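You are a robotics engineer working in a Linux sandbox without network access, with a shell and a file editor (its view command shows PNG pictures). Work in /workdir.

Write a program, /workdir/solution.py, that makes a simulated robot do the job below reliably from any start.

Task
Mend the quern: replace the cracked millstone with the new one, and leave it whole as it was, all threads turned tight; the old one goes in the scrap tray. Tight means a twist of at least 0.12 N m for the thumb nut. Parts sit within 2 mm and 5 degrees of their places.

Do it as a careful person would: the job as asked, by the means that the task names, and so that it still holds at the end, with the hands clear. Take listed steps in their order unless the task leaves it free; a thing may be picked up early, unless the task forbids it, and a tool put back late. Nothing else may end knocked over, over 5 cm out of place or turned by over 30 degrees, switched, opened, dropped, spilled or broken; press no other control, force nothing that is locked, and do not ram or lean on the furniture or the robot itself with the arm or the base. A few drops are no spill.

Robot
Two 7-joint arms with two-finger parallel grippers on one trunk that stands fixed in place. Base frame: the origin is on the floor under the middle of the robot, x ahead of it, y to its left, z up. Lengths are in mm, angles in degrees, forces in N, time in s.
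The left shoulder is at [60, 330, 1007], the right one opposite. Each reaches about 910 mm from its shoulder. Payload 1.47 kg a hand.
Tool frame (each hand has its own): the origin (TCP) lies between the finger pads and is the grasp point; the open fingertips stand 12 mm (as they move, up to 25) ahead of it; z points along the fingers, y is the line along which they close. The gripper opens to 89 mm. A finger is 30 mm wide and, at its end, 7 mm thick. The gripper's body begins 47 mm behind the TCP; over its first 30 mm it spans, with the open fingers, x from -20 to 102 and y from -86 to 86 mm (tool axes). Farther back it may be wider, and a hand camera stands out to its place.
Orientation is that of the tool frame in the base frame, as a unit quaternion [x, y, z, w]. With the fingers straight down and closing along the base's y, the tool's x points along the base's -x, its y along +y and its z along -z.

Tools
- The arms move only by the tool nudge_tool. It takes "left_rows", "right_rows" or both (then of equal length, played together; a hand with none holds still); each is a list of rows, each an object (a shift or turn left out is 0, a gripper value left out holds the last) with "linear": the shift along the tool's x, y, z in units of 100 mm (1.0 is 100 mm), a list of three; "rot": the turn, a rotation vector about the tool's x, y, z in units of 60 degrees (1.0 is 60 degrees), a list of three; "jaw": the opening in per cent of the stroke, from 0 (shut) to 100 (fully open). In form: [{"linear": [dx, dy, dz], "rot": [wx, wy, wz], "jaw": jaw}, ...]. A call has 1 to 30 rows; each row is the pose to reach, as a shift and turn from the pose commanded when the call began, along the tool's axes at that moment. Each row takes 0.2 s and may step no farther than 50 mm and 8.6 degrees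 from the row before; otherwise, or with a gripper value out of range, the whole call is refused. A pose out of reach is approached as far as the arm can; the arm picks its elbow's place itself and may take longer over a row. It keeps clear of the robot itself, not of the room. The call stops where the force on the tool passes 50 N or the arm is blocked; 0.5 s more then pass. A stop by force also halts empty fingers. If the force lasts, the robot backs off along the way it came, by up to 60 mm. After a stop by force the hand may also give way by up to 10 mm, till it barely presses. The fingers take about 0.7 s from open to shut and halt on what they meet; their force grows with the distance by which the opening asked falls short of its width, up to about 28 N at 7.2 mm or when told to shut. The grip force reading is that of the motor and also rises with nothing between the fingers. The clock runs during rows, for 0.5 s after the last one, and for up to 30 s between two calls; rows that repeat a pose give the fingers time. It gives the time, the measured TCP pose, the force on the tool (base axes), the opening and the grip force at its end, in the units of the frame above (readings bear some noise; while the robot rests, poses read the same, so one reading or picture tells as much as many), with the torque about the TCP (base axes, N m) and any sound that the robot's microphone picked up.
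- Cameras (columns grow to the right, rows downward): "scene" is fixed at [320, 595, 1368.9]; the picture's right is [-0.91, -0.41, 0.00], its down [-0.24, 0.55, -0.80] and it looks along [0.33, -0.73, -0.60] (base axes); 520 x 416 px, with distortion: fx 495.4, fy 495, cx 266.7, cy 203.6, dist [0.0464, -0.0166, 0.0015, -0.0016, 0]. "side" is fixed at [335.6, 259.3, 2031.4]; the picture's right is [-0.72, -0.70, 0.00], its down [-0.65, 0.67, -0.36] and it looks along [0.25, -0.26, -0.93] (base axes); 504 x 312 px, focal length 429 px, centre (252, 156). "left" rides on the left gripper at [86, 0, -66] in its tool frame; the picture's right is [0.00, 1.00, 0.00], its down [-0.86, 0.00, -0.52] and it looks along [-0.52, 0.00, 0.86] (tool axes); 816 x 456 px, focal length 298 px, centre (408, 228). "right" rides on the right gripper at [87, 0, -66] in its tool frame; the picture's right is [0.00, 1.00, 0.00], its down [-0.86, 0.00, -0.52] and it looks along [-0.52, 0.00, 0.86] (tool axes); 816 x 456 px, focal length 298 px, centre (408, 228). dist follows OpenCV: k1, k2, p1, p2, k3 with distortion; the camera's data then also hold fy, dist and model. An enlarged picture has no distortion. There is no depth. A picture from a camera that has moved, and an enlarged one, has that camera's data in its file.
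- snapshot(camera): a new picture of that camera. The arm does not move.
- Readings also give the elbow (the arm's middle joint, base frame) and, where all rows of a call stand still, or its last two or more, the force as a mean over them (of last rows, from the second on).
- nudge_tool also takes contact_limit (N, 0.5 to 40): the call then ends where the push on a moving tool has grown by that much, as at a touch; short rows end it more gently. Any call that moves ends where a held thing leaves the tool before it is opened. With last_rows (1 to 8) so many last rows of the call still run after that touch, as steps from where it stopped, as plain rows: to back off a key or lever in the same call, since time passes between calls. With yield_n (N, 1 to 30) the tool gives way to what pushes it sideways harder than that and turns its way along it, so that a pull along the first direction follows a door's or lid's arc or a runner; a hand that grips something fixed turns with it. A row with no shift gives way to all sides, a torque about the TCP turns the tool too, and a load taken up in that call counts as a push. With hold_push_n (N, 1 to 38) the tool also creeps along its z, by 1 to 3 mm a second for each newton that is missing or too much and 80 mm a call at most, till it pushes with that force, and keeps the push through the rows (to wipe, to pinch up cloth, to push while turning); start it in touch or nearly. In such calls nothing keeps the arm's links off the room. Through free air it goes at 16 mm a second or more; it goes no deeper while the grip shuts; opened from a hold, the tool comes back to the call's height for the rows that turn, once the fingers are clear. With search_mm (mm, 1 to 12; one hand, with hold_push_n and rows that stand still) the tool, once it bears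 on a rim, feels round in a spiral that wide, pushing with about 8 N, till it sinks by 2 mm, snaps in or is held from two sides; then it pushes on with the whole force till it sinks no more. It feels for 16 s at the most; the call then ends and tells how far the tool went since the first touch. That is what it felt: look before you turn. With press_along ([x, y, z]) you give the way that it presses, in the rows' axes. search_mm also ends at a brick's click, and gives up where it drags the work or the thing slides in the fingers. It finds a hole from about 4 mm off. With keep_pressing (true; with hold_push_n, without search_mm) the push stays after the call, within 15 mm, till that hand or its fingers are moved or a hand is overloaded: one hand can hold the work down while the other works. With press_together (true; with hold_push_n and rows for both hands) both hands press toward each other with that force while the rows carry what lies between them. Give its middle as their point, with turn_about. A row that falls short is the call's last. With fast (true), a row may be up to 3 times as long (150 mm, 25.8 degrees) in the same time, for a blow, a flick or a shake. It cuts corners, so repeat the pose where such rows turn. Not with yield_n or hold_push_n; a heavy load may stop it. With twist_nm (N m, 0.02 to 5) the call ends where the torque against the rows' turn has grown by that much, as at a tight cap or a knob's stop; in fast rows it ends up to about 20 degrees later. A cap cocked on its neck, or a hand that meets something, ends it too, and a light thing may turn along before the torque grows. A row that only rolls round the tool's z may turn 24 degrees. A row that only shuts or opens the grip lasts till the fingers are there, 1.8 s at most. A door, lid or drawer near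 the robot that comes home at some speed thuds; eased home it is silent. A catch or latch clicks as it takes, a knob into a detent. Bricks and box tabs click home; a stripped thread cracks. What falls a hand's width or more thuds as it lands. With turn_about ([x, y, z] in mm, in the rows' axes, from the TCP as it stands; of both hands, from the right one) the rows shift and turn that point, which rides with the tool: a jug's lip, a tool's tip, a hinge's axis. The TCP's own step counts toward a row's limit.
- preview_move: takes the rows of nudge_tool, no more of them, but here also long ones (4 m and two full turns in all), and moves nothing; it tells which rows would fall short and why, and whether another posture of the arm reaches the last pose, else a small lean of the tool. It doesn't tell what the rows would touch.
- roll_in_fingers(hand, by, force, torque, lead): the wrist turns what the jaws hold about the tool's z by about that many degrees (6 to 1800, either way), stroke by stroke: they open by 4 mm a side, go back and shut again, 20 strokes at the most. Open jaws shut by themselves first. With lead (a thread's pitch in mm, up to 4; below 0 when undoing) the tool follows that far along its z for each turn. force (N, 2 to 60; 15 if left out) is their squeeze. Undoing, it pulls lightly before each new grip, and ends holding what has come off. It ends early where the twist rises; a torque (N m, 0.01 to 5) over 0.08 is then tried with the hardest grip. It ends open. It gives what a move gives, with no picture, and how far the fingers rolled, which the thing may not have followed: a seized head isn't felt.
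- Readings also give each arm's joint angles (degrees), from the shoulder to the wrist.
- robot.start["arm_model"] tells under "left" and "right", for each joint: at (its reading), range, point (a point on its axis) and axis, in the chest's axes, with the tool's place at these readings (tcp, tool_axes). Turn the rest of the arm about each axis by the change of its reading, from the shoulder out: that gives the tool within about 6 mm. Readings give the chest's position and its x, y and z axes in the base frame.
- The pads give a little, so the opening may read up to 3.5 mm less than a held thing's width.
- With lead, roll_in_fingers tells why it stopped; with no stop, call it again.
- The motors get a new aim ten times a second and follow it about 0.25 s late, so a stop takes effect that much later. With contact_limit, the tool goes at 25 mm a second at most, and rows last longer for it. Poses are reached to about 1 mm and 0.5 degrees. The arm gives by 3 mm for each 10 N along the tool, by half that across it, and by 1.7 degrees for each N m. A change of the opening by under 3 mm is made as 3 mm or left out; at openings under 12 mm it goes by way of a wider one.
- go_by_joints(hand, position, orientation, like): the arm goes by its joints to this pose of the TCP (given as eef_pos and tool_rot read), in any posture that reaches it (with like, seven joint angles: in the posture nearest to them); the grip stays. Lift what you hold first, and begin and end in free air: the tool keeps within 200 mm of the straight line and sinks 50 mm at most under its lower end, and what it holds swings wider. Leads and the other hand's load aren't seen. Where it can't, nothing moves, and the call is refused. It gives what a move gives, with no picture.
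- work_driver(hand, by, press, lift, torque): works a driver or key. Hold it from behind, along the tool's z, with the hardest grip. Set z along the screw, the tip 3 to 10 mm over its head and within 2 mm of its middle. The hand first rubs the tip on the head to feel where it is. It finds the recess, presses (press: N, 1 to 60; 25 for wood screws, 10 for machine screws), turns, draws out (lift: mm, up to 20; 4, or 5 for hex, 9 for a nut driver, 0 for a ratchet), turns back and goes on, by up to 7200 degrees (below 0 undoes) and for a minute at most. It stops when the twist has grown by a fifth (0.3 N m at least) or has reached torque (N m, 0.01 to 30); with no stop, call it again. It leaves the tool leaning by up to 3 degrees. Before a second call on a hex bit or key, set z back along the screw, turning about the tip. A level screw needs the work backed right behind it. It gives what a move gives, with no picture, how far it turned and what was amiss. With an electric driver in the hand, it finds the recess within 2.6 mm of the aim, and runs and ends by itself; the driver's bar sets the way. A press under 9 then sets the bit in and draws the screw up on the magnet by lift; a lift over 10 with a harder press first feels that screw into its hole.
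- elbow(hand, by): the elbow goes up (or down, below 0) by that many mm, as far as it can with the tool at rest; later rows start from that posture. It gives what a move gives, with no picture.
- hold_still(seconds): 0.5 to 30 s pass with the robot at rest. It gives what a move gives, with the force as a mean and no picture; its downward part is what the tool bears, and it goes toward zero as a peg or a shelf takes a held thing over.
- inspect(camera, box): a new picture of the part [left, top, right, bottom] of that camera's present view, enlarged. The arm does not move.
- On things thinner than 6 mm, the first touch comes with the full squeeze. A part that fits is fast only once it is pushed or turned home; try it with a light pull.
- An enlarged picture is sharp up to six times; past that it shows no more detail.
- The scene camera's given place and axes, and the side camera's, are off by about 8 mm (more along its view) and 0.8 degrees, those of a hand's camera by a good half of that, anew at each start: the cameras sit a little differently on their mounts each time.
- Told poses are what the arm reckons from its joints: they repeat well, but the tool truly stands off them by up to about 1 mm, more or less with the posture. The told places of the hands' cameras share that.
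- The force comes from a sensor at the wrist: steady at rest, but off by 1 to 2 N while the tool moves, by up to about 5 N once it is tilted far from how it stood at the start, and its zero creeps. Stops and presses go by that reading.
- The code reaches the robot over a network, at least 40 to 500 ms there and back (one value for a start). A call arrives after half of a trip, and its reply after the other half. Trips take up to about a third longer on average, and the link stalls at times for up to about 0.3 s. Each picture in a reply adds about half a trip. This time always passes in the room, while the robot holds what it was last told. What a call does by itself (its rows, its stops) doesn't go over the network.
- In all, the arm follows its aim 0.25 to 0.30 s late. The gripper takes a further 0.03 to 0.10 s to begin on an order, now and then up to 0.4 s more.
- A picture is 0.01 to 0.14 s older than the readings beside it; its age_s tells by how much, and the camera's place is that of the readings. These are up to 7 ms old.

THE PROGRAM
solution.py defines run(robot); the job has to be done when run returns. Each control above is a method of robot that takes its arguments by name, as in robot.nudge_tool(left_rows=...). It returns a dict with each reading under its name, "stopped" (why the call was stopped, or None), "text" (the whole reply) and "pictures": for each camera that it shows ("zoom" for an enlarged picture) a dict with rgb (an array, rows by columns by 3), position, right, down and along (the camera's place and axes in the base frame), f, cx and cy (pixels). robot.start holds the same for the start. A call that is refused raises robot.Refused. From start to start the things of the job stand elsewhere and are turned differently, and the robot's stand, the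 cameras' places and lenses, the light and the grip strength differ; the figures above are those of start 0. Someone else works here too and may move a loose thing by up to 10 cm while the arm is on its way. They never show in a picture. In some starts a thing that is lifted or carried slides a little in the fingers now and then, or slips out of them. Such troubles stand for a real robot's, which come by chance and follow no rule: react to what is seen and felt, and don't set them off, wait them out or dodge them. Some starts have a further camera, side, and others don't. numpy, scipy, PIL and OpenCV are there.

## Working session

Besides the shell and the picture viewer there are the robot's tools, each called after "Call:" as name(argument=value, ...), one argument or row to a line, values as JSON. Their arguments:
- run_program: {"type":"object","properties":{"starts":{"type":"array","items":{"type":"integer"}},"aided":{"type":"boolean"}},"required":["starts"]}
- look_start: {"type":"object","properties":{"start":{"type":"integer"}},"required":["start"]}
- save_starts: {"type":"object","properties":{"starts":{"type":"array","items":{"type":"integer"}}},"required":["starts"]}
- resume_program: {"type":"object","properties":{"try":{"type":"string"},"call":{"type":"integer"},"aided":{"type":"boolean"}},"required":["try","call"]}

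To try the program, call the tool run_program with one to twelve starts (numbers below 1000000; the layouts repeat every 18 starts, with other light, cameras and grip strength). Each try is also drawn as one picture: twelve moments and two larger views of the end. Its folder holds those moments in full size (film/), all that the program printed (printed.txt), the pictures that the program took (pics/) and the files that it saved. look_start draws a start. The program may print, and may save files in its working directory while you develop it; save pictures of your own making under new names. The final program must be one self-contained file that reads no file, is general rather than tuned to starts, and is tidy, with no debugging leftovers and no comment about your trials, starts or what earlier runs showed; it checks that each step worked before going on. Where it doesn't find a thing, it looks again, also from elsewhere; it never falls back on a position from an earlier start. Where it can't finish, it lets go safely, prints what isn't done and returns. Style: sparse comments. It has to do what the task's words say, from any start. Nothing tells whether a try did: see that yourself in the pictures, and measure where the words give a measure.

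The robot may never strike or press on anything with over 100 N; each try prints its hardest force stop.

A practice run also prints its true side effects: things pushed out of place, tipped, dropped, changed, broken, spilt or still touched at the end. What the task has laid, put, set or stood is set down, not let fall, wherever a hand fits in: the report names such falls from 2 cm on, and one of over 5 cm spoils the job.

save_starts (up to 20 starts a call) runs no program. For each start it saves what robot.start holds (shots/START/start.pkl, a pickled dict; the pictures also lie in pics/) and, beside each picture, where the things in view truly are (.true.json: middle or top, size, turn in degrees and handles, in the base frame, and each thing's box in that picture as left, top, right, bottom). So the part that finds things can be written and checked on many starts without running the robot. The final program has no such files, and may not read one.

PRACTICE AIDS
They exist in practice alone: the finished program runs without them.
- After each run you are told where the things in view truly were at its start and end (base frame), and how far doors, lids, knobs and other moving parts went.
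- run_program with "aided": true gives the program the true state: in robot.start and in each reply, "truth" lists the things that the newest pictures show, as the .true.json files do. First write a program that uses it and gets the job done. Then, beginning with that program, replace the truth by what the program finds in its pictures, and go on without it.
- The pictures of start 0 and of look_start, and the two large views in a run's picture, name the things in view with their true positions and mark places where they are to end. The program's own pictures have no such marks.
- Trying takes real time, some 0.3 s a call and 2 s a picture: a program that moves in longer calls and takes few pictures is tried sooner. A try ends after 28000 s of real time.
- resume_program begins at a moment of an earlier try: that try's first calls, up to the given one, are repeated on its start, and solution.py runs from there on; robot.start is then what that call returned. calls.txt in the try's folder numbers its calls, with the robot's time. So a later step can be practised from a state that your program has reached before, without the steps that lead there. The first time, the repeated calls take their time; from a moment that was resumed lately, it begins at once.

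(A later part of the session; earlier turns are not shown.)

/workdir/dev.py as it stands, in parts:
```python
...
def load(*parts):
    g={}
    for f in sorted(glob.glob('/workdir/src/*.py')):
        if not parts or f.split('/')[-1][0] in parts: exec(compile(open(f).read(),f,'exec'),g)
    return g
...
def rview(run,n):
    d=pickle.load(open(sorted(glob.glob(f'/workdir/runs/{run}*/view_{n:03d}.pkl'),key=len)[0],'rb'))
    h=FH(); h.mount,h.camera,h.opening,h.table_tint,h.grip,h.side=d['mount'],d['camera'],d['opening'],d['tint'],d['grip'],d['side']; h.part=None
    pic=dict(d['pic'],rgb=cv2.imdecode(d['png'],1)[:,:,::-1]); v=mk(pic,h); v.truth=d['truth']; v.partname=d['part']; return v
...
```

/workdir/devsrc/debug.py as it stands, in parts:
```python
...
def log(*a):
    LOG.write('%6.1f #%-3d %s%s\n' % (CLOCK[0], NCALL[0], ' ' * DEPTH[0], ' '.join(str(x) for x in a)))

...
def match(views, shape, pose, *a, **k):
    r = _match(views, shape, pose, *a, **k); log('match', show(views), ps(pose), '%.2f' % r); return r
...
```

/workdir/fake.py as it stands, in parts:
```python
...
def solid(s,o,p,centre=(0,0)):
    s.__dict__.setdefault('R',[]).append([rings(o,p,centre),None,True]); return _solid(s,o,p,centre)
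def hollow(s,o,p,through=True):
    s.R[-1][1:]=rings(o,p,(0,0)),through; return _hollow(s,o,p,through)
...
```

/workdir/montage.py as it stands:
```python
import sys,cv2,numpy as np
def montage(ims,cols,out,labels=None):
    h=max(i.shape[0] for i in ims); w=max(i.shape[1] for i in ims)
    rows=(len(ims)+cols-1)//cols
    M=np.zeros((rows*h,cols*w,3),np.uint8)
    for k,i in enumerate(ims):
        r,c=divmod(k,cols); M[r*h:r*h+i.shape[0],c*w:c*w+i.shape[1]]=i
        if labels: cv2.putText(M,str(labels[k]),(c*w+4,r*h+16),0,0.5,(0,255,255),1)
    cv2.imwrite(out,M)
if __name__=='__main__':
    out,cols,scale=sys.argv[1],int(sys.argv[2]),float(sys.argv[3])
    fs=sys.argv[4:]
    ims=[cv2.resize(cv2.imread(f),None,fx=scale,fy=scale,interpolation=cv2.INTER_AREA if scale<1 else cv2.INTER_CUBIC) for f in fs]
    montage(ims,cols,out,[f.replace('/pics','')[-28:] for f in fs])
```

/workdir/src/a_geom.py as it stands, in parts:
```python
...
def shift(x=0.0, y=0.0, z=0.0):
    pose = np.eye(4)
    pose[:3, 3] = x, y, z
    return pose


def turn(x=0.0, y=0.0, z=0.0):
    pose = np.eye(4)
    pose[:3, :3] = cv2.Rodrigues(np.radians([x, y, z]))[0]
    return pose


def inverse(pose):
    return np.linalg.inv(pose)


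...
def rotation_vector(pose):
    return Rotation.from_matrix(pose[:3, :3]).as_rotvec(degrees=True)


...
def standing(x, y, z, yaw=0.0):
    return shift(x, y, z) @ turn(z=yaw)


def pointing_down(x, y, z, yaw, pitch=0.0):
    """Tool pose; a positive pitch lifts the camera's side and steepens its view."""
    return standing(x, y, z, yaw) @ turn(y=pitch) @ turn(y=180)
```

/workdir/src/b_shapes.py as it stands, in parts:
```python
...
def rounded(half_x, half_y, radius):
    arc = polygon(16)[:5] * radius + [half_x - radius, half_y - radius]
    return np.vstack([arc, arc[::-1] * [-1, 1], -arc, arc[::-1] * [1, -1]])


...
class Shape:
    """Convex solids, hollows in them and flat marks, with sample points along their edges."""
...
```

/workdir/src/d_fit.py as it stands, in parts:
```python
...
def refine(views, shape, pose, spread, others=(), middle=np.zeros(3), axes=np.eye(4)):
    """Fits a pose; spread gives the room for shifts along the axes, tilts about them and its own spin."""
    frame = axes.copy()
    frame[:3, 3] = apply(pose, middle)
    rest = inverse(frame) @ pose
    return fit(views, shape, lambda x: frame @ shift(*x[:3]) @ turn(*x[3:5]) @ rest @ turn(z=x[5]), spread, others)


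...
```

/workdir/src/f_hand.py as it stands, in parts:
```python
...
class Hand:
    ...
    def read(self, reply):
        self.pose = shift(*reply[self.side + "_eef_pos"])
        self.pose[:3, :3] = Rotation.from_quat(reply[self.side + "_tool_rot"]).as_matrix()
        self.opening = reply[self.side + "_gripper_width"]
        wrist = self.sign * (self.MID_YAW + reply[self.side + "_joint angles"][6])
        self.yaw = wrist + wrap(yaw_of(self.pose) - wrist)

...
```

View /workdir/v/a.png

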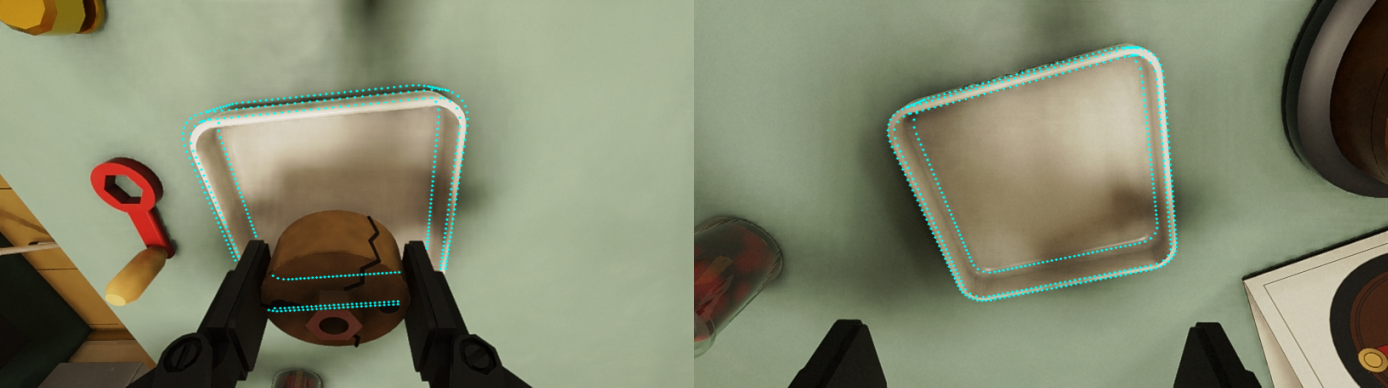

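```bash
cd /workdir && cat > t_ik.py <<'EOF'
from dev import *
d=pickle.load(open('shots/0/start.pkl','rb'))
for side,sg in(('right',-1),('left',1)):
    m=d['arm_model'][side]
    def fk(q):
        T=np.eye(4)
        for a,p,ax,x in zip(m['at'],m['point'],m['axis'],q): T=T@shift(*p)@turn(*np.array(ax)*(x-a))@shift(*-np.array(p))
        E=np.eye(4); E[:3,:3]=np.array(m['tool_axes']).T; E[:3,3]=m['tcp']; return shift(z=1007)@T@E
    for P in [(560,sg*470,1040,sg*100),(600,0,900,sg*140),(420,-sg*100,780,sg*140)]:
        goal=pointing_down(*P)
        def r(x):
            e=inverse(goal)@fk([x[0],x[1],0,*x[2:]]); return np.r_[e[:3,3],rotation_vector(e)*3]
        s=least_squares(r,[0,25,90,0,70,0]); print(side,P,s.x.round(),round(s.cost,2))
EOF
python3 t_ik.py; cat > t_tray.py <<'EOF'
from dev import *
V=[(rview('009_start3',n),standing(645,-244,740,-106)) for n in(17,18,22,23)]
import re
for run in ['011_start15','011_start22','011_start29','011_start32','011_start41']:
    L=open(f'runs/{run}/log.txt').read(); m=re.search(r'recognise\(\[view(\d+), view(\d+)\], scrap tray.*-> \[\((\S+) (\S+) (\S+) y(\S+)',L)
    V+=[(rview(run,int(m[k])),standing(float(m[3]),float(m[4]),740,float(m[6]))) for k in(1,2)]
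def make(p):
    a,b,r,w,tap,h=p; s=Shape(3).solid(rounded(a,b,r),[(tap,0),(1,h)]).hollow(rounded(a-w,b-w,r-w),[(tap,4),(1,h)],through=False)
    keep=s.edges[:,0,2]>h-.1 if RIM else np.ones(len(s.edges),bool); s.edges,s.sharp=s.edges[keep],s.sharp[keep]; return s
def score(p):
    s=make(p); return np.mean([match([v],s,refine([v],s,P,[3,3,.1,.1,.1,3]),(),.6) for v,P in V])
RIM=True; p=[65,60,14,3,.97,26]; best=score(p); print(best)
for it in range(2):
    for k,st in enumerate([.5,.5,1.5,.4,0,1]):
        for sg in(1,-1):
            while st:
                q=list(p); q[k]+=sg*st; sc=score(q)
                if sc<=best+.002: break
                p,best=q,sc
print(p,best); RIM=False
for tap in(.97,.94,.91,.88): p[4]=tap; print(tap,round(score(p),2),end='; ')
EOF
python3 t_tray.py
```

```text
right (560, -470, 1040, -100) [-16.   8.  95.   0.  77. -96.] 0.0
right (600, 0, 900, -140) [31. 35. 79.  0. 66. -9.] 0.0
right (420, 100, 780, -140) [ 50.  32. 106.   0.  42.  10.] 0.0
left (560, 470, 1040, 100) [-16.   8.  95.  -0.  77. -96.] 0.0
left (600, 0, 900, 140) [31. 35. 79. -0. 66. -9.] 0.0
left (420, -100, 780, 140) [ 50.  32. 106.  -0.  42.  10.] 0.0
0.8364388252888624
[65, 60, 14, 3, 0.97, 26] 0.8364388252888624
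0.97 0.64; 0.94 0.65; 0.91 0.64; 0.88 0.61; 
```

```bash
cd /workdir && ls && wc -l src/*.py && cat src/a_geom.py src/b_shapes.py src/c_parts.py
```

```text
__pycache__
body.py
build.sh
dev.py
devsrc
dims.pkl
ed.py
fake.py
ff.sh
ffall.sh
lg.sh
lib0.py
lib1.py
montage.py
pics
runs
shots
solution.py
src
start0
sv.py
t_c.py
t_cal.py
t_chart.py
t_col.py
t_col2.py
t_dims.py
t_dims2.py
t_dims3.py
t_dims4.py
t_find.py
t_grip.py
t_hand.py
t_ik.py
t_ortho.py
t_show.py
t_tray.py
v
   98 src/a_geom.py
  107 src/b_shapes.py
   97 src/c_parts.py
  229 src/d_fit.py
  120 src/e_table.py
  153 src/f_hand.py
  262 src/g_scene.py
  175 src/h_handle.py
  208 src/i_job.py
 1449 total
"""Mend the quern: swap its cracked millstone for the new one.

Things are placed by fitting edge models to the hand cameras' pictures. The right hand does
the fine work; the left one passes it what lies beyond its reach. Units: mm, degrees, N.
"""
from contextlib import suppress
from functools import lru_cache
from itertools import product

import cv2
import numpy as np
from scipy import ndimage
from scipy.optimize import least_squares
from scipy.spatial.transform import Rotation

cv2.setNumThreads(1)
UP = np.array([0.0, 0.0, 1.0])


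class Failed(Exception):
    """The job can't go on."""


    """A step went wrong and has to begin anew."""


class Blocked(Again):
    """Something unforeseen was in the way."""


class OutOfReach(Again):
    """The arm fell short."""


# ---------------------------------------------------------------- poses (4 x 4 matrices)

def shift(x=0.0, y=0.0, z=0.0):
    pose = np.eye(4)
    pose[:3, 3] = x, y, z
    return pose


def turn(x=0.0, y=0.0, z=0.0):
    pose = np.eye(4)
    pose[:3, :3] = cv2.Rodrigues(np.radians([x, y, z]))[0]
    return pose


def inverse(pose):
    return np.linalg.inv(pose)


def apply(pose, points):
    return np.asarray(points) @ pose[:3, :3].T + pose[:3, 3]


def unit(vectors):
    return vectors / np.maximum(np.linalg.norm(vectors, axis=-1, keepdims=True), 1e-9)


def wrap(angle, period=360.0):
    return (angle + period / 2) % period - period / 2


def yaw_of(pose):
    return np.degrees(np.arctan2(-pose[0, 1], pose[1, 1]))


def tilt_of(pose):
    return np.degrees(np.arccos(np.clip(pose[2, 2], -1, 1)))


def apart(a, b):
    return np.linalg.norm(a[:2, 3] - b[:2, 3])


def raised(pose, by):
    return shift(z=by) @ pose


def rotation_vector(pose):
    return Rotation.from_matrix(pose[:3, :3]).as_rotvec(degrees=True)


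def angle_between(a, b):
    return np.linalg.norm(rotation_vector(inverse(a) @ b))


def standing(x, y, z, yaw=0.0):
    return shift(x, y, z) @ turn(z=yaw)


def pointing_down(x, y, z, yaw, pitch=0.0):
    """Tool pose; a positive pitch lifts the camera's side and steepens its view."""
    return standing(x, y, z, yaw) @ turn(y=pitch) @ turn(y=180)


# ---------------------------------------------------------------- shapes

def polygon(sides, start=0.0):
    angles = np.radians(start + np.arange(sides) * 360 / sides)
    return np.stack([np.cos(angles), np.sin(angles)], 1)


def rectangle(half_x, half_y):
    return np.array([[1, 1], [-1, 1], [-1, -1], [1, -1]]) * [half_x, half_y]


def rounded(half_x, half_y, radius):
    arc = polygon(16)[:5] * radius + [half_x - radius, half_y - radius]
    return np.vstack([arc, arc[::-1] * [-1, 1], -arc, arc[::-1] * [1, -1]])


def rings(outline, profile, centre):
    return np.array([np.c_[outline * scale + centre, np.full(len(outline), z)] for scale, z in profile])


def stretch(planes, points, eye, skin):
    """The shares of the ways from the points to the eye at which they enter and leave a convex body."""
    normals, offsets = planes
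    room = offsets + skin - points @ normals.T
    rate = (eye - points) @ normals.T + 1e-9
    return np.where(rate < 0, room / rate, 0).max(1), np.where(rate > 0, room / rate, 1).min(1)


class Shape:
    """Convex solids, hollows in them and flat marks, with sample points along their edges."""

    def __init__(self, spacing=1.5):
        self.spacing = spacing
        self.solids, self.corners, self.hollows, self.floors = [], [], {}, {}
        self.edges = np.zeros((0, 4, 3))    # point, direction and the normals of both faces
        self.sharp = np.zeros(0, bool)

    def add_edges(self, starts, ends, normals_a, normals_b, sharp):
        lengths = np.linalg.norm(ends - starts, axis=1)
        counts = np.maximum(np.round(lengths / self.spacing), 1).astype(int)
        rows = np.stack(np.broadcast_arrays(starts, unit(ends - starts), normals_a, normals_b), 1).repeat(counts, 0)
        way = np.concatenate([(np.arange(count) + 0.5) * length / count for count, length in zip(counts, lengths)])
        rows[:, 0] += way[:, None] * rows[:, 1]
        self.edges = np.vstack([self.edges, rows])
        self.sharp = np.r_[self.sharp, np.full(len(rows), sharp)]

    def add_walls(self, ring, facing, bottom):
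        after = np.roll(ring, -1, 1)
        sides = unit(np.cross(after[:-1] - ring[:-1], ring[1:] - ring[:-1]))
        faces = [bottom * UP, *(facing * sides), UP]
        for k in range(len(ring)):
            self.add_edges(ring[k], after[k], faces[k], faces[k + 1], True)
        for k, side in enumerate(facing * sides):
            self.add_edges(ring[k], ring[k + 1], side, np.roll(side, 1, 0), ring.shape[1] <= 6)
        normals = np.vstack([-UP, UP, *sides])
        return normals, (normals * np.vstack([ring[0, 0], ring[-1, 0], *ring[:-1]])).sum(1)

    def solid(self, outline, profile, centre=(0, 0)):
        """The outline, scaled along a profile of (scale, z) from the bottom up."""
        ring = rings(outline, profile, centre)
        self.solids.append(self.add_walls(ring, 1, -1))
        self.corners.append(ring.reshape(-1, 3))
        return self

    def hollow(self, outline, profile, through=True):
        ring, last = rings(outline, profile, (0, 0)), len(self.solids) - 1
        normals, offsets = self.add_walls(ring, -1, -1 if through else 1)
        offsets[:2] += 50 * through, 50
        self.hollows[last] = normals, offsets
        if not through:
            self.floors[last] = ring[0]
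        return self

    def mark(self, outline, scale, z, centre=(0, 0), facing=1):
        ring = rings(outline, [(scale, z)], centre)[0]
        self.add_edges(ring, np.roll(ring, -1, 0), facing * UP, facing * UP, True)
        return self

    def hides(self, points, eye):
        hidden = np.zeros(len(points), bool)
        for k, planes in enumerate(self.solids):
            enter, leave = stretch(planes, points, eye, -0.2)
            hit = enter < leave
            if k in self.hollows:
                first, last = stretch(self.hollows[k], points, eye, 0.2)
                hit &= (first > enter) | (last < leave)
            hidden |= hit
        return hidden

    def seen_edges(self, eye):
        sight = eye - self.edges[:, 0]
        front_a = (self.edges[:, 2] * sight).sum(1) > 0
        front_b = (self.edges[:, 3] * sight).sum(1) > 0
        index = np.flatnonzero((front_a != front_b) | (self.sharp & front_a))
        return index[~self.hides(self.edges[index, 0], eye)]

    def depth(self, points):
        """About how far the points lie inside (below 0: outside)."""
        def within(planes):
            return (planes[1] - points @ planes[0].T).min(1)
        return np.max([np.minimum(within(planes), -within(self.hollows[k])) if k in self.hollows else within(planes)
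                       for k, planes in enumerate(self.solids)], 0)


ROUND, SMALL, HEX = polygon(40), polygon(20), polygon(6, 30)


BED_TOP, STONE_TOP, SHOULDER, SPINDLE_TOP, NUT_TOP = 66.0, 90.0, 99.0, 109.0, 123.0
TRAY_FLOOR, BOARD_TOP, THREAD_PITCH = 4.0, 8.0, 1.25
NUT_TORQUE = 0.2


def base_shape(shape):
    shape.solid(ROUND, [(68, 0), (68, 16), (55.7, 20)])
    shape.solid(ROUND, [(55.7, 20), (55.7, 55)]).hollow(ROUND, [(51.8, 46), (51.8, 55)], through=False)
    shape.solid(ROUND, [(29, 46), (29, BED_TOP)]).solid(SMALL, [(5, BED_TOP), (5, SHOULDER)])
    return shape.solid(SMALL, [(4, SHOULDER), (4, SPINDLE_TOP - 1), (3, SPINDLE_TOP)])


def stone_shape(shape, z=0.0):
    shape.solid(ROUND, [(29, z), (29, z + 24)]).solid(HEX, [(10.4, z + 24), (10.4, z + 32)])
    shape.mark(SMALL, 5.4, z + 32).mark(SMALL, 5.4, z, facing=-1)
    return shape.mark(SMALL, 3.9, z + 24, (0, 21)).mark(SMALL, 3.9, z + 24, (0, -21))


def crank_shape(shape, z=0.0):
    shape.solid(ROUND, [(16.6, z), (16.6, z + 8)]).hollow(HEX, [(10.85, z), (10.85, z + 8)])
    shape.solid(rectangle(20.6, 6.6), [(1, z), (1, z + 7)], (34.6, 0))
    return shape.solid(SMALL, [(6, z + 7), (8.5, z + 13.5), (8.5, z + 38), (5, z + 42.6)], (49, 0))


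def nut_shape(shape, z=0.0):
    shape.solid(SMALL, [(13, z), (13, z + 3.1), (12.3, z + 4)]).solid(SMALL, [(10, z + 4), (10, z + 11)])
    return shape.solid(polygon(12), [(14, z + 11), (14, z + 22), (12, z + 24)]).mark(SMALL, 4.2, z, facing=-1)


def tray_shape(shape):
    shape.solid(rounded(65, 60, 14), [(0.97, 0), (1, 26)])
    return shape.hollow(rounded(62, 57, 11), [(0.97, TRAY_FLOOR), (1, 26)], through=False)


WHOLE_QUERN = nut_shape(crank_shape(stone_shape(base_shape(Shape()), BED_TOP), STONE_TOP), SHOULDER)

# r, b and g are log(red / green), log(blue / green) and log(green), less those of the table.
COLOURS = {
    "table": lambda r, b, g: (r < 0.05) & (abs(b + 0.1) < 0.2) & (g > -1.7),
    "board": lambda r, b, g: (abs(r - 0.2) < 0.15) & (b - g / 2 < -0.08) & (b > -0.8),
    "grey": lambda r, b, g: (abs(r - 0.17) < 0.11) & (b - g / 2 > -0.08) & (g > -0.9),
    "white": lambda r, b, g: (abs(r - 0.12) < 0.08) & (b - g / 2 > -0.08) & (g > -0.3) & (b > -0.03),
    "dark": lambda r, b, g: (r > 0.05) & (abs(g + 1.45) < 0.85),
    "brown": lambda r, b, g: (abs(r - 0.47) < 0.15) & (abs(b + 0.52) < 0.24) & (abs(g + 0.95) < 0.65),
    "brass": lambda r, b, g: (abs(r - 0.5) < 0.4) & (b < -0.9),
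    "red": lambda r, b, g: (r > 0.85) & (b > -0.6),
}


class Thing:
    """Its colour shows in a patch of this radius about the middle; it repeats every period degrees."""

    def __init__(self, name, shape, colour, middle, radius, period, seat=None, grips=()):
        self.name, self.shape, self.colour = name, shape, colour
        self.middle, self.radius, self.period = np.array(middle, float), radius, period
        self.seat, self.grips = seat, grips
        self.corners = np.vstack(shape.corners)
        self.pose = None

    @property
    def centre(self):
        return apply(self.pose, self.middle)


def fingertip(opening):
    """How far the fingertips stand ahead of the TCP."""
    return np.sqrt(55 ** 2 - (opening / 2 - 8.9) ** 2) - 30


def finger_boxes(opening):
    tip, inner = fingertip(opening), opening / 2
    return [((-x, x), (side * (inner + near), side * (inner + far)), (tip - back, tip - front))
            for side in (-1, 1)
            for x, near, far, back, front in [(15, 0.8, 7.8, 40, 0), (15, 0.8, 12.8, 70, 18), (19, 3, 38, 90, 41)]]


def finger_shape(opening):
    shape = Shape(spacing=50)
    for x, y, z in finger_boxes(opening):
        shape.solid(rectangle(x[1] + 0.5, np.ptp(y) / 2), [(1, z[0]), (1, z[1] + 0.5)], (0, np.mean(y)))
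    return shape


@lru_cache(maxsize=64)
def hand_points(opening):
    """Points on the fingers, the gripper's body and its camera, in the tool frame."""
    body = [((-22, 22), (-50, 50), (-77, -47)), ((-38, 38), (-55, 55), (-220, -77)),
            ((-52, -30), (-20, 20), (-130, -85)), ((70, 112), (-22, 22), (-95, -54)),
            ((30, 80), (-10, 10), (-130, -75))]
    points = []
    for box in finger_boxes(opening) + body:
        lines = [np.linspace(a, b, int(abs(b - a) / (4 if box[2][1] > -20 else 8)) + 2) for a, b in box]
        block = np.stack(np.meshgrid(*lines), -1).reshape(-1, 3)
        points.append(block[((block == block.min(0)) | (block == block.max(0))).sum(1) >= 2 - (box[2][1] > -60)])
    return np.vstack(points)
```

```bash
cd /workdir && cat src/d_fit.py src/e_table.py src/f_hand.py
```

```text
# ---------------------------------------------------------------- pictures and model fitting

def camera_pose(picture):
    pose = np.eye(4)
    pose[:3] = np.array([picture[key] for key in ("right", "down", "along", "position")]).T
    return pose


class View:
    """A hand camera's picture, with the hand's pose and opening at the time."""

    def __init__(self, picture, hand):
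        self.hand, self.told = hand, camera_pose(picture)
        self.f, self.centre = picture["f"], np.array([picture["cx"], picture["cy"]]) - 0.5
        self.tool = self.told @ inverse(hand.camera)
        self.fingers = finger_shape(hand.opening), self.tool
        self.load = [(hand.part.shape, self.tool @ hand.grip)] if hand.part else []
        rgb = np.ascontiguousarray(picture["rgb"], np.float32)
        self.image = cv2.GaussianBlur(np.log(rgb + 25), (0, 0), 1.0)
        red, green, blue = cv2.split(cv2.GaussianBlur(np.log(rgb + 8), (0, 0), 1.0))
        self.tints = np.dstack([red - green, blue - green, green])

    @property
    def camera(self):
        return self.told @ self.hand.mount

    def project(self, points, pose=np.eye(4)):
        local = apply(inverse(self.camera) @ pose, points)
        return self.centre + self.f * local[..., :2] / np.maximum(local[..., 2:], 1.0)

    def inside(self, pixels, margin=3):
        return ((pixels > margin) & (pixels < np.array(self.image.shape[1::-1]) - 1 - margin)).all(-1)

    def hidden(self, points, others=()):
        hidden = ~self.inside(self.project(points))
        for shape, pose in [self.fingers, *others]:
            back = inverse(pose)
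            hidden |= shape.hides(apply(back, points), apply(back, self.camera[:3, 3]))
        return hidden

    def outline(self, shape, pose, others=()):
        """The model's edge points that this view shows, and their normals in the picture."""
        edges = shape.edges[shape.seen_edges(apply(inverse(pose), self.camera[:3, 3]))]
        edges = edges[~self.hidden(apply(pose, edges[:, 0]), others)]
        points = edges[:, 0]
        along = unit(self.project(points + 0.1 * edges[:, 1], pose) - self.project(points, pose))
        return points, along[:, ::-1] * [1, -1]

    def coloured(self, colour):
        return COLOURS[colour](*np.moveaxis(self.tints - self.hand.table_tint, -1, 0))

    def clear_of(self, others=(), margin=4):
        """The pixels that show neither the fingers, their load nor the others."""
        mask = np.ones(self.image.shape[:2], np.uint8)
        for shape, pose in [self.fingers, *self.load, *others]:
            for corners in shape.corners:
                hull = cv2.convexHull(np.clip(self.project(corners, pose), -9999, 9999).astype(np.int32))
                cv2.fillConvexPoly(mask, hull, 0)
                cv2.polylines(mask, [hull], True, 0, 2 * (20 if shape is self.fingers[0] else margin))
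        mask[[0, -1]], mask[:, [0, -1]] = 0, 0
        return mask > 0

    def pixels_per_mm(self, pose):
        return self.f / np.linalg.norm(pose[:3, 3] - self.camera[:3, 3])


def sample(image, pixels):
    grid = np.asarray(pixels, np.float32).reshape(-1, np.shape(pixels)[-2], 2)
    values = cv2.remap(image, grid, None, cv2.INTER_LINEAR, borderMode=cv2.BORDER_REPLICATE)
    return values.reshape(np.shape(pixels)[:-1] + image.shape[2:])


def nearest_edges(view, pixels, normals, reach):
    """Offset along each normal to the likeliest edge, and how clear that edge is (0 to 1)."""
    reach = max(reach, 2.5)
    steps = np.arange(-np.ceil(reach) - 2, np.ceil(reach) + 3)
    line = pixels[:, None] + steps[:, None] * normals[:, None]
    along = (normals[:, ::-1] * [1, -1])[:, None] * 1.5
    profile = sum(sample(view.image, line + k * along) for k in (-1, 0, 1)) / 3
    strength = np.linalg.norm(profile[:, 2:] - profile[:, :-2], axis=2)
    before, here, after = strength[:, :-2], strength[:, 1:-1], strength[:, 2:]
    clear = here ** 2 / (here ** 2 + 0.09 ** 2) * ((here >= before) & (here >= after))
    best = np.argmax(clear * here ** 0.25 * np.exp(-(steps[2:-2] / reach) ** 2 * 1.5), 1)
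    rows = np.arange(len(best))
    a, b, c = before[rows, best], here[rows, best], after[rows, best]
    return steps[2:-2][best] + np.clip((a - c) / (2 * (a - 2 * b + c) - 1e-9), -0.5, 0.5), clear[rows, best]


def match(views, shape, pose, others=(), slack=0.4):
    """Share of the model's edges that the pictures confirm."""
    good = []
    for view in views:
        points, normals = view.outline(shape, pose, others)
        if len(points) > 10:
            width = max(slack * view.pixels_per_mm(pose), 1.0)
            offset, clear = nearest_edges(view, view.project(points, pose), normals, 2 * width)
            good.append(clear * np.exp(-(offset / width) ** 2 / 2))
    return float(np.concatenate(good).mean()) if good else 0.0


def fit(views, shape, place, spread, others=(), reaches=(3, 2, 1.4, 1, 0.7)):
    """Finds the x for which the shape at place(x) lies on the pictures' edges.

    spread is how far each element of x may be off 0; reaches are the search widths in mm.
    """
    spread = np.asarray(spread, float)
    x = np.zeros(len(spread))
    for reach in reaches:
        pose, found = place(x), []
        for view in views:
            points, normals = view.outline(shape, pose, others)
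            if len(points) > 10:
                scale, pixels = view.pixels_per_mm(pose), view.project(points, pose)
                offset, clear = nearest_edges(view, pixels, normals, reach * scale)
                found.append((view, points, normals / scale, pixels + offset[:, None] * normals, clear))
        if not found:
            break

        def misses(y):
            at = place(y)
            return np.concatenate([((v.project(p, at) - q) * n).sum(1) for v, p, n, q, _ in found])

        start, miss = x.copy(), misses(x)
        slopes = np.stack([(misses(x + 0.05 * step) - miss) / 0.05 for step in np.eye(len(x))], 1)
        clear = np.concatenate([entry[4] for entry in found])
        for width in np.array([1, 0.6, 0.4, 0.3, 0.3]) * reach:
            weights = clear / (1 + ((miss + slopes @ (x - start)) / width) ** 2) ** 2 / width ** 2
            normal = slopes.T @ (slopes * weights[:, None]) + np.diag(spread ** -2)
            x = start - np.linalg.solve(normal, slopes.T @ (weights * miss) + start / spread ** 2)
    return place(x)


def edge_field(view, blur):
    """Edge directions as doubled-angle vectors, spread over blur pixels."""
    gx = cv2.Sobel(view.image, cv2.CV_32F, 1, 0, scale=0.25)
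    gy = cv2.Sobel(view.image, cv2.CV_32F, 0, 1, scale=0.25)
    xx, yy, xy = (gx * gx).sum(2), (gy * gy).sum(2), (gx * gy).sum(2)
    field = np.dstack([xx - yy, 2 * xy]) / (xx + yy + 0.1 ** 2)[..., None]
    return cv2.GaussianBlur(field, (0, 0), max(blur, 0.6))


def grid(step, *radii):
    """Offsets within these radii along x, y and z."""
    lines = [np.arange(-round(radius / step), round(radius / step) + 1) * float(step) for radius in radii]
    return np.stack(np.meshgrid(*lines, indexing="ij"), -1).reshape(-1, 3)


def scan(views, shape, poses, offsets, blur, others=(), keep=1):
    """The best of the poses, each moved by the best of the offsets."""
    scores = np.zeros((len(poses), len(offsets)))
    for view in views:
        field = edge_field(view, blur * view.pixels_per_mm(poses[0]))
        for score, pose in zip(scores, poses):
            points, normals = view.outline(shape, pose, others)
            thin = slice(None, None, len(points) // 200 + 1)
            points, (nx, ny) = apply(pose, points[thin]), normals[thin].T
            if len(points) > 10:
                pixels = view.project(points + offsets[:, None])
                seen = (sample(field, pixels) * np.c_[nx * nx - ny * ny, 2 * nx * ny]).sum(2)
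                score += (seen * view.inside(pixels)).sum(1) / (len(points) + 20)
    return [shift(*offsets[scores[k].argmax()]) @ poses[k] for k in np.argsort(-scores.max(1))[:keep]]


def refine(views, shape, pose, spread, others=(), middle=np.zeros(3), axes=np.eye(4)):
    """Fits a pose; spread gives the room for shifts along the axes, tilts about them and its own spin."""
    frame = axes.copy()
    frame[:3, 3] = apply(pose, middle)
    rest = inverse(frame) @ pose
    return fit(views, shape, lambda x: frame @ shift(*x[:3]) @ turn(*x[3:5]) @ rest @ turn(z=x[5]), spread, others)


def spins(pose, period, step=10):
    return [pose @ turn(z=angle) for angle in np.arange(0, period, step)]


def attitudes(thing, tilts):
    for tilt in tilts:
        ways = max(round(22 * np.sin(np.radians(tilt))), 1)
        for way in np.arange(ways) * 360 / ways:
            attitude = turn(z=way) @ turn(y=tilt)
            yield from spins(attitude, thing.period if tilt == 0 or thing.period == 360 else 1, 18 if tilt else 12)


def recognise(views, thing, point, others):
    """The pose of a thing whose middle is near the point, and how well that fits the views."""
    shape, best = thing.shape, (None, 0.0)
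    step = np.clip(thing.radius / 10, 2.5, 4)
    for tilts in [(0,), (90, 180), (20, 40, 57, 74, 106, 123, 140, 160)][:3 if thing.grips else 1]:
        poses = [shift(*point) @ attitude @ shift(*-thing.middle) for attitude in attitudes(thing, tilts)]
        for pose in scan(views, shape, poses, grid(step, 3 * step, 3 * step, 2 * step), 0.7 * step, others, keep=5):
            pose = refine(views, shape, pose, [5, 5, 5, 10, 10, 10], others, thing.middle)
            if thing.period == 180:
                pose = scan(views, shape, spins(pose, 180, 6), grid(1, 0, 0, 0), 0.8, others)[0]
            pose = refine(views, shape, pose, [5, 5, 5, 10, 10, 10], others, thing.middle)
            best = max(best, (pose, match(views, shape, pose, others)), key=lambda entry: entry[1])
        if best[1] > 0.58:
            break
    return best


def sight_quern(view, pose):
    """The whole quern's pose as one view shows it, from a rough guess."""
    pose = scan([view], WHOLE_QUERN, [standing(*pose[:3, 3], yaw_of(pose))], grid(4, 40, 40, 28), 2.5)[0]
    pose = refine([view], WHOLE_QUERN, pose, [5, 5, 8, 0.1, 0.1, 0.1])
    pose = scan([view], WHOLE_QUERN, spins(pose, 360, 5), grid(1.5, 3, 3, 3), 1.2)[0]
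    for _ in range(2):
        pose = refine([view], WHOLE_QUERN, pose, [5, 5, 8, 1, 1, 5], middle=70 * UP)
    return pose


def calibrate(hand, sightings, z=None):
    """Finds the camera's true place on the hand from (told camera, quern seen from it); returns the quern."""
    middle = shift(z=70)
    first = sightings[0][0] @ sightings[0][1]
    first = standing(*first[:2, 3], z or first[2, 3], yaw_of(first))
    spread = [30, 30, 0.01 if z else 30, 20, 5, 5, 5, 0.45, 0.45, 0.45]

    def solution(x):
        return shift(*x[:3]) @ first @ turn(z=x[3]), shift(*x[4:7]) @ turn(*x[7:])

    def misses(x):
        quern, mount = solution(x)
        errors = [inverse(quern @ middle) @ told @ mount @ seen @ middle for told, seen in sightings]
        return np.concatenate([x / spread] + [np.r_[e[:3, 3] / 0.6, rotation_vector(e) / 0.4] for e in errors])

    quern, hand.mount = solution(least_squares(misses, np.zeros(10), loss="soft_l1").x)
    return quern


# ---------------------------------------------------------------- the table

def disc(radius):
    size = int(radius)
    return (np.hypot(*np.mgrid[-size:size + 1, -size:size + 1]) <= radius).astype(np.uint8)


def flat_grid(step, centre, *radii):
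    points = grid(step, *radii, 0)
    return points.reshape(2 * round(radii[0] / step) + 1, -1, 3) + [centre[0], centre[1], 0]


def table_height(views):
    """The level at which two views show the same pattern; the things on the table raise it a little."""
    cells, levels, costs = flat_grid(6, (650, 0), 300, 700), np.arange(600, 900, 4.0), []
    layers = [np.dstack([view.tints, view.clear_of()]).astype(np.float32) for view in views]
    for z in levels:
        first, second = (sample(layer, view.project(cells + z * UP)) for view, layer in zip(views, layers))
        gaps = (first - second)[(first[..., 3] > 0.99) & (second[..., 3] > 0.99), :3]
        costs.append(np.minimum(np.abs(gaps - np.median(gaps, 0)) @ [1, 0.5, 0], 0.1).mean())
    return levels[np.argmin(ndimage.gaussian_filter1d(costs, 1.5) - ndimage.gaussian_filter1d(costs, 15))] - 10


def table_tint(view, z):
    """The commonest colour ahead of the robot."""
    points = grid(8, 200, 450, 0) + [600, 0, z]
    tints = sample(view.tints, view.project(points[~view.hidden(points)]))
    tint = np.median(tints, 0)
    for _ in range(4):
        gaps = np.linalg.norm((tints - tint) * [1, 0.5, 0.1], axis=1)
        tint = np.median(tints[gaps <= np.quantile(gaps, 0.4)], 0)
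    return tint


def patches(views, thing, centre, radii, heights, ceiling=None):
    """Points where the views agree on a patch of the thing's colour and size, best first."""
    cells = flat_grid(thing.radius / 4, centre, *radii)
    inner, ring = disc(3.7).astype(np.float32), (disc(7.5) - np.pad(disc(5.5), 2)).astype(np.float32)
    layers = [np.dstack([view.coloured(thing.colour), ~(view.coloured("table") | view.coloured("board")),
                         np.ones(view.image.shape[:2])]) * view.clear_of()[..., None] for view in views]
    best, level = np.zeros((2,) + cells.shape[:2])
    for z in heights:
        total, weight = 0, 0.3
        for view, layer in zip(views, layers):
            flat = sample(layer.astype(np.float32), view.project(cells + z * UP))
            within, around = (cv2.filter2D(flat, -1, kernel / kernel.sum()) for kernel in (inner, ring))
            clutter = (0.7 * around[..., 0] + 0.3 * around[..., 1]) / (around[..., 2] + 0.02)
            total, weight = total + within[..., 0] * (1 - clutter), weight + within[..., 2]
        score = total / weight * (True if ceiling is None else z <= ceiling(cells))
        best, level = np.maximum(best, score), np.where(score > best, z, level)
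    best = cv2.GaussianBlur(best, (0, 0), 1)
    peaks = np.argwhere((best == ndimage.maximum_filter(best, 11)) & (best > 0.08))
    return [cells[i, j] + level[i, j] * UP for i, j in sorted(peaks, key=lambda peak: -best[tuple(peak)])]


class Table:
    """Where the table is bare, and how high things stand on it."""
    CELL = 2.5

    def __init__(self, z):
        self.z = z
        self.cells = flat_grid(self.CELL, (620, 0), 400, 800)
        self.bare = self.top = np.zeros(self.cells.shape[:2], bool)
        self.clutter = np.zeros(self.cells.shape[:2], np.float32)

    def chart(self, views, known):
        seen = False
        for view in views:
            clear = view.clear_of(known)
            layers = np.dstack([view.coloured("table") & view.clear_of(), view.coloured("board") & clear, clear])
            seen = seen | (sample(layers.astype(np.float32), view.project(self.cells + self.z * UP)) > 0.5)
        bare, board = (cv2.morphologyEx(seen[..., k].astype(np.uint8), cv2.MORPH_OPEN, disc(size))
                       for k, size in ((0, 2), (1, 6)))
        labels, count = ndimage.label(bare)
        sizes = np.bincount(labels.ravel())[1:]
        self.bare = np.isin(labels, 1 + np.flatnonzero(sizes > sizes.max() / 20))
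        hull = cv2.convexHull(np.argwhere(self.bare)[:, ::-1].astype(np.int32))
        self.top = cv2.fillConvexPoly(np.zeros_like(bare), hull, 1) > 0
        nearest = ndimage.distance_transform_edt(~seen.any(-1), return_distances=False, return_indices=True)
        unknown = (seen[..., 2] & ~seen[..., 0] & (board == 0))[tuple(nearest)] & self.top
        unknown &= self.heights(known, clutter=False) < self.z + 1
        unknown = cv2.morphologyEx(unknown.astype(np.uint8), cv2.MORPH_OPEN, disc(4)) > 0
        self.clutter = np.maximum(self.guess_heights(unknown), BOARD_TOP * (board > bare) * self.top)

    def guess_heights(self, mask):
        """Unknown things are taken to rise away from the robot, the higher the bulkier they are."""
        cells = np.cumsum(mask, 0)
        run = self.CELL * (cells - np.maximum.accumulate(cells * ~mask, 0))
        labels, count = ndimage.label(mask)
        bulk = ndimage.maximum(self.distance(mask), labels, np.arange(count + 1))[labels]
        heights = np.minimum(70 + 1.5 * ndimage.maximum_filter1d(run, 29, 1), 50 + 2.5 * bulk)
        return cv2.dilate(np.minimum(heights, 280) * mask, disc(2))

    def distance(self, mask):
        return cv2.distanceTransform(mask.astype(np.uint8), cv2.DIST_L2, 5) * self.CELL

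    def index(self, points):
        index = np.round((points[..., :2] - self.cells[0, 0, :2]) / self.CELL).astype(np.int32)
        return np.clip(index, 0, np.array(self.bare.shape, np.int32) - 1)

    def heights(self, known, margin=0.0, clutter=True):
        """The height of what stands in each cell or within the margin of it."""
        heights = (self.z + self.clutter * clutter).astype(np.float32)
        for shape, pose in known:
            for k, corners in enumerate(shape.corners):
                layer = np.zeros_like(heights)
                for points in [corners] + ([shape.floors[k]] if k in shape.floors else []):
                    points = apply(pose, points)
                    cv2.fillConvexPoly(layer, cv2.convexHull(self.index(points)[:, ::-1].copy()), points[:, 2].max())
                heights = np.maximum(heights, layer)
        return cv2.dilate(heights, disc(margin / self.CELL))

    def at(self, layer, points):
        index = self.index(points)
        return layer[index[..., 0], index[..., 1]]

    def clearance(self, heights, points):
        return (points[:, 2] - self.at(heights, points)).min()


# ---------------------------------------------------------------- one arm with its hand and camera

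class Hand:
    OPEN = 88.7
    MID_YAW = 140    # the last joint turns about 175 degrees to either side of this

    def __init__(self, robot, side):
        self.robot, self.side, self.sign = robot, side, 1 if side == "left" else -1
        self.shoulder = np.add(robot.start["chest position"], robot.start["arm_model"][side]["point"][0])
        self.read(robot.start)
        self.aim = self.pose
        picture = robot.start["pictures"][side]
        self.f, self.picture_size = picture["f"], np.array(picture["rgb"].shape[1::-1])
        self.camera, self.mount = inverse(self.pose) @ camera_pose(picture), np.eye(4)
        self.table_tint = np.zeros(3)
        self.part, self.grip, self.width, self.sure = None, None, 0.0, False
        self.fell_short = False

    def read(self, reply):
        self.pose = shift(*reply[self.side + "_eef_pos"])
        self.pose[:3, :3] = Rotation.from_quat(reply[self.side + "_tool_rot"]).as_matrix()
        self.opening = reply[self.side + "_gripper_width"]
        wrist = self.sign * (self.MID_YAW + reply[self.side + "_joint angles"][6])
        self.yaw = wrist + wrap(yaw_of(self.pose) - wrist)

    def act(self, control, **arguments):
        """Runs a control and makes sure that what was held still is; returns why it stopped."""
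        reply = control(**arguments)
        self.read(reply)
        stop, self.fell_short = reply["stopped"] or "", "out of reach" in reply["text"]
        if self.part and "left the tool" in stop:
            self.read(self.robot.hold_still(seconds=1.0))
        if self.part and self.opening < self.width - 9:
            part, self.part, self.aim = self.part, None, self.pose
            raise Again(f"the {part.name} slipped out of the fingers")
        return stop

    def nudge(self, rows, **options):
        return self.act(self.robot.nudge_tool, **{self.side + "_rows": rows}, **options)

    def unwound(self, yaw, last=None):
        """The yaw as the wrist's last joint has to reach it."""
        near = self.yaw if last is None else last
        near = near if abs(wrap(yaw - near)) < 12 else self.sign * self.MID_YAW
        return near + wrap(yaw - near)

    def strain(self, yaw, easy=125):
        yaw = self.unwound(yaw)
        return max(abs(yaw - self.sign * self.MID_YAW) - easy, 0) / 3 + abs(yaw - self.yaw) / 90

    def awkward(self, point):
        """Above -10, the arm is near its full stretch or far across the body at this point."""
        x, y = (point - self.shoulder)[:2]
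        across = np.degrees(np.arctan2(-self.sign * y, x))
        return max(self.overreach(pointing_down(*point, 0)), 5 * (across - 42), -10)

    def overreach(self, pose):
        gap = pose[:3, 3] - 247 * pose[:3, 2] - self.shoulder
        return np.hypot(*gap[:2]) - 70 - np.sqrt(max(635 ** 2 - gap[2] ** 2, 0))

    def pulled_in(self, pose, limit=-15.0):
        return shift(*unit((self.shoulder - pose[:3, 3])[:2]) * max(self.overreach(pose) - limit, 0)) @ pose

    def route(self, poses, step, swing=8.0):
        """Steps through the poses, turning the way round that the wrist allows."""
        def state(pose, last):
            yaw = self.unwound(yaw_of(pose), last)
            return np.r_[pose[:3, 3], yaw, rotation_vector(turn(z=-yaw) @ pose @ turn(y=180))]

        states = [state(self.aim, self.yaw)]
        for pose in poses:
            change = state(pose, states[-1][3]) - states[-1]
            angle = abs(change[3]) + 1.6 * np.linalg.norm(change[4:])
            count = int(max(np.linalg.norm(change[:3]) / step, angle / swing)) + 1
            states += [states[-1] + change * (k + 1) / count for k in range(count)]
        return [standing(*s[:4]) @ turn(*s[4:]) @ turn(y=180) for s in states[1:]]

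    def rows(self, poses):
        rows, last = [], np.zeros(3)
        for pose in poses:
            change = inverse(self.aim) @ pose
            rot = rotation_vector(change)
            last = min(rot, rot - 360 * unit(rot), key=lambda option: np.linalg.norm(option - last))
            rows.append({"linear": (change[:3, 3] / 100).tolist(), "rot": (last / 60).tolist()})
        return rows

    def reaches(self, pose):
        rows = self.rows(self.route([raised(pose, 60), pose], 100, 25))
        return "fall short" not in self.robot.preview_move(**{self.side + "_rows": rows[-30:]})["text"]

    def move(self, poses, step=30.0, opening=None, **options):
        """Goes through the poses; returns whether a touch ended the move."""
        route, second_go = self.route(poses, step), False
        while route:
            count = 30 if max(angle_between(self.aim, pose) for pose in route[:30]) < 150 else 18
            leg, route = route[:count], route[count:]
            rows = self.rows(leg + leg[-1:] * (not route and len(leg) < 30))
            if opening is not None:
                rows = [dict(row, jaw=min(100 * opening / self.OPEN, 100)) for row in rows]
            stop = self.nudge(rows, **options)
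            goal, error = leg[-1], inverse(leg[-1]) @ self.pose
            if "as much as was asked" in stop:
                way = unit(goal[:3, 3] - self.aim[:3, 3])
                self.aim = shift(*way * (way @ (self.pose - goal)[:3, 3])) @ goal
                return True
            if not stop and np.linalg.norm(error[:3, 3]) < 2.5 and angle_between(goal, self.pose) < 2:
                # Each move lands a little off at random, so the readings only trim the reckoned aim.
                self.aim = goal @ shift(*error[:3, 3] / 4) @ turn(*rotation_vector(error) / 4)
                continue
            self.aim, self.sure = self.pose, self.sure and not stop
            if stop:
                raise Blocked(f"the {self.side} hand was stopped on its way")
            if self.fell_short:
                raise OutOfReach(f"the {self.side} arm fell short")
            if not second_go:
                route, second_go = self.route([goal], step) + route, True
        return False

    def feel(self, goal, force, step=1.5):
        """Goes gently to the goal; returns how far before it something was in the way."""
        for _ in range(4):
            before = self.pose[2, 3]
            if not self.move([goal], step, contact_limit=force):
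                return 0.0
            if abs(before - self.pose[2, 3]) < 1.5:
                break
        return abs(self.pose[2, 3] - goal[2, 3])

    def press(self, rows, force, **options):
        stop = self.nudge(rows, hold_push_n=force, **options)
        self.aim = self.pose
        return stop

    def set_jaws(self, opening):
        self.nudge([{"jaw": min(100 * opening / self.OPEN, 100)}])

    def roll(self, by, **options):
        stop = self.act(self.robot.roll_in_fingers, hand=self.side, by=by, force=30,
                        lead=float(np.sign(by)) * THREAD_PITCH, **options)
        self.aim = self.pose
        return stop

    def look(self, point=None, radius=0.0):
        """A picture, enlarged to this radius about the point if there is one."""
        if point is None:
            return View(self.robot.snapshot(camera=self.side)["pictures"][self.side], self)
        local, size = apply(inverse(self.pose @ self.camera @ self.mount), point), self.picture_size
        half = np.clip(self.f * radius / max(local[2], 1) / size[1], 0.09, 0.5) * size
        centre = np.clip(size / 2 + self.f * local[:2] / max(local[2], 1), half, size - half)
        box = np.r_[centre - half, centre + half].tolist()
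        return View(self.robot.inspect(camera=self.side, box=box)["pictures"]["zoom"], self)
```

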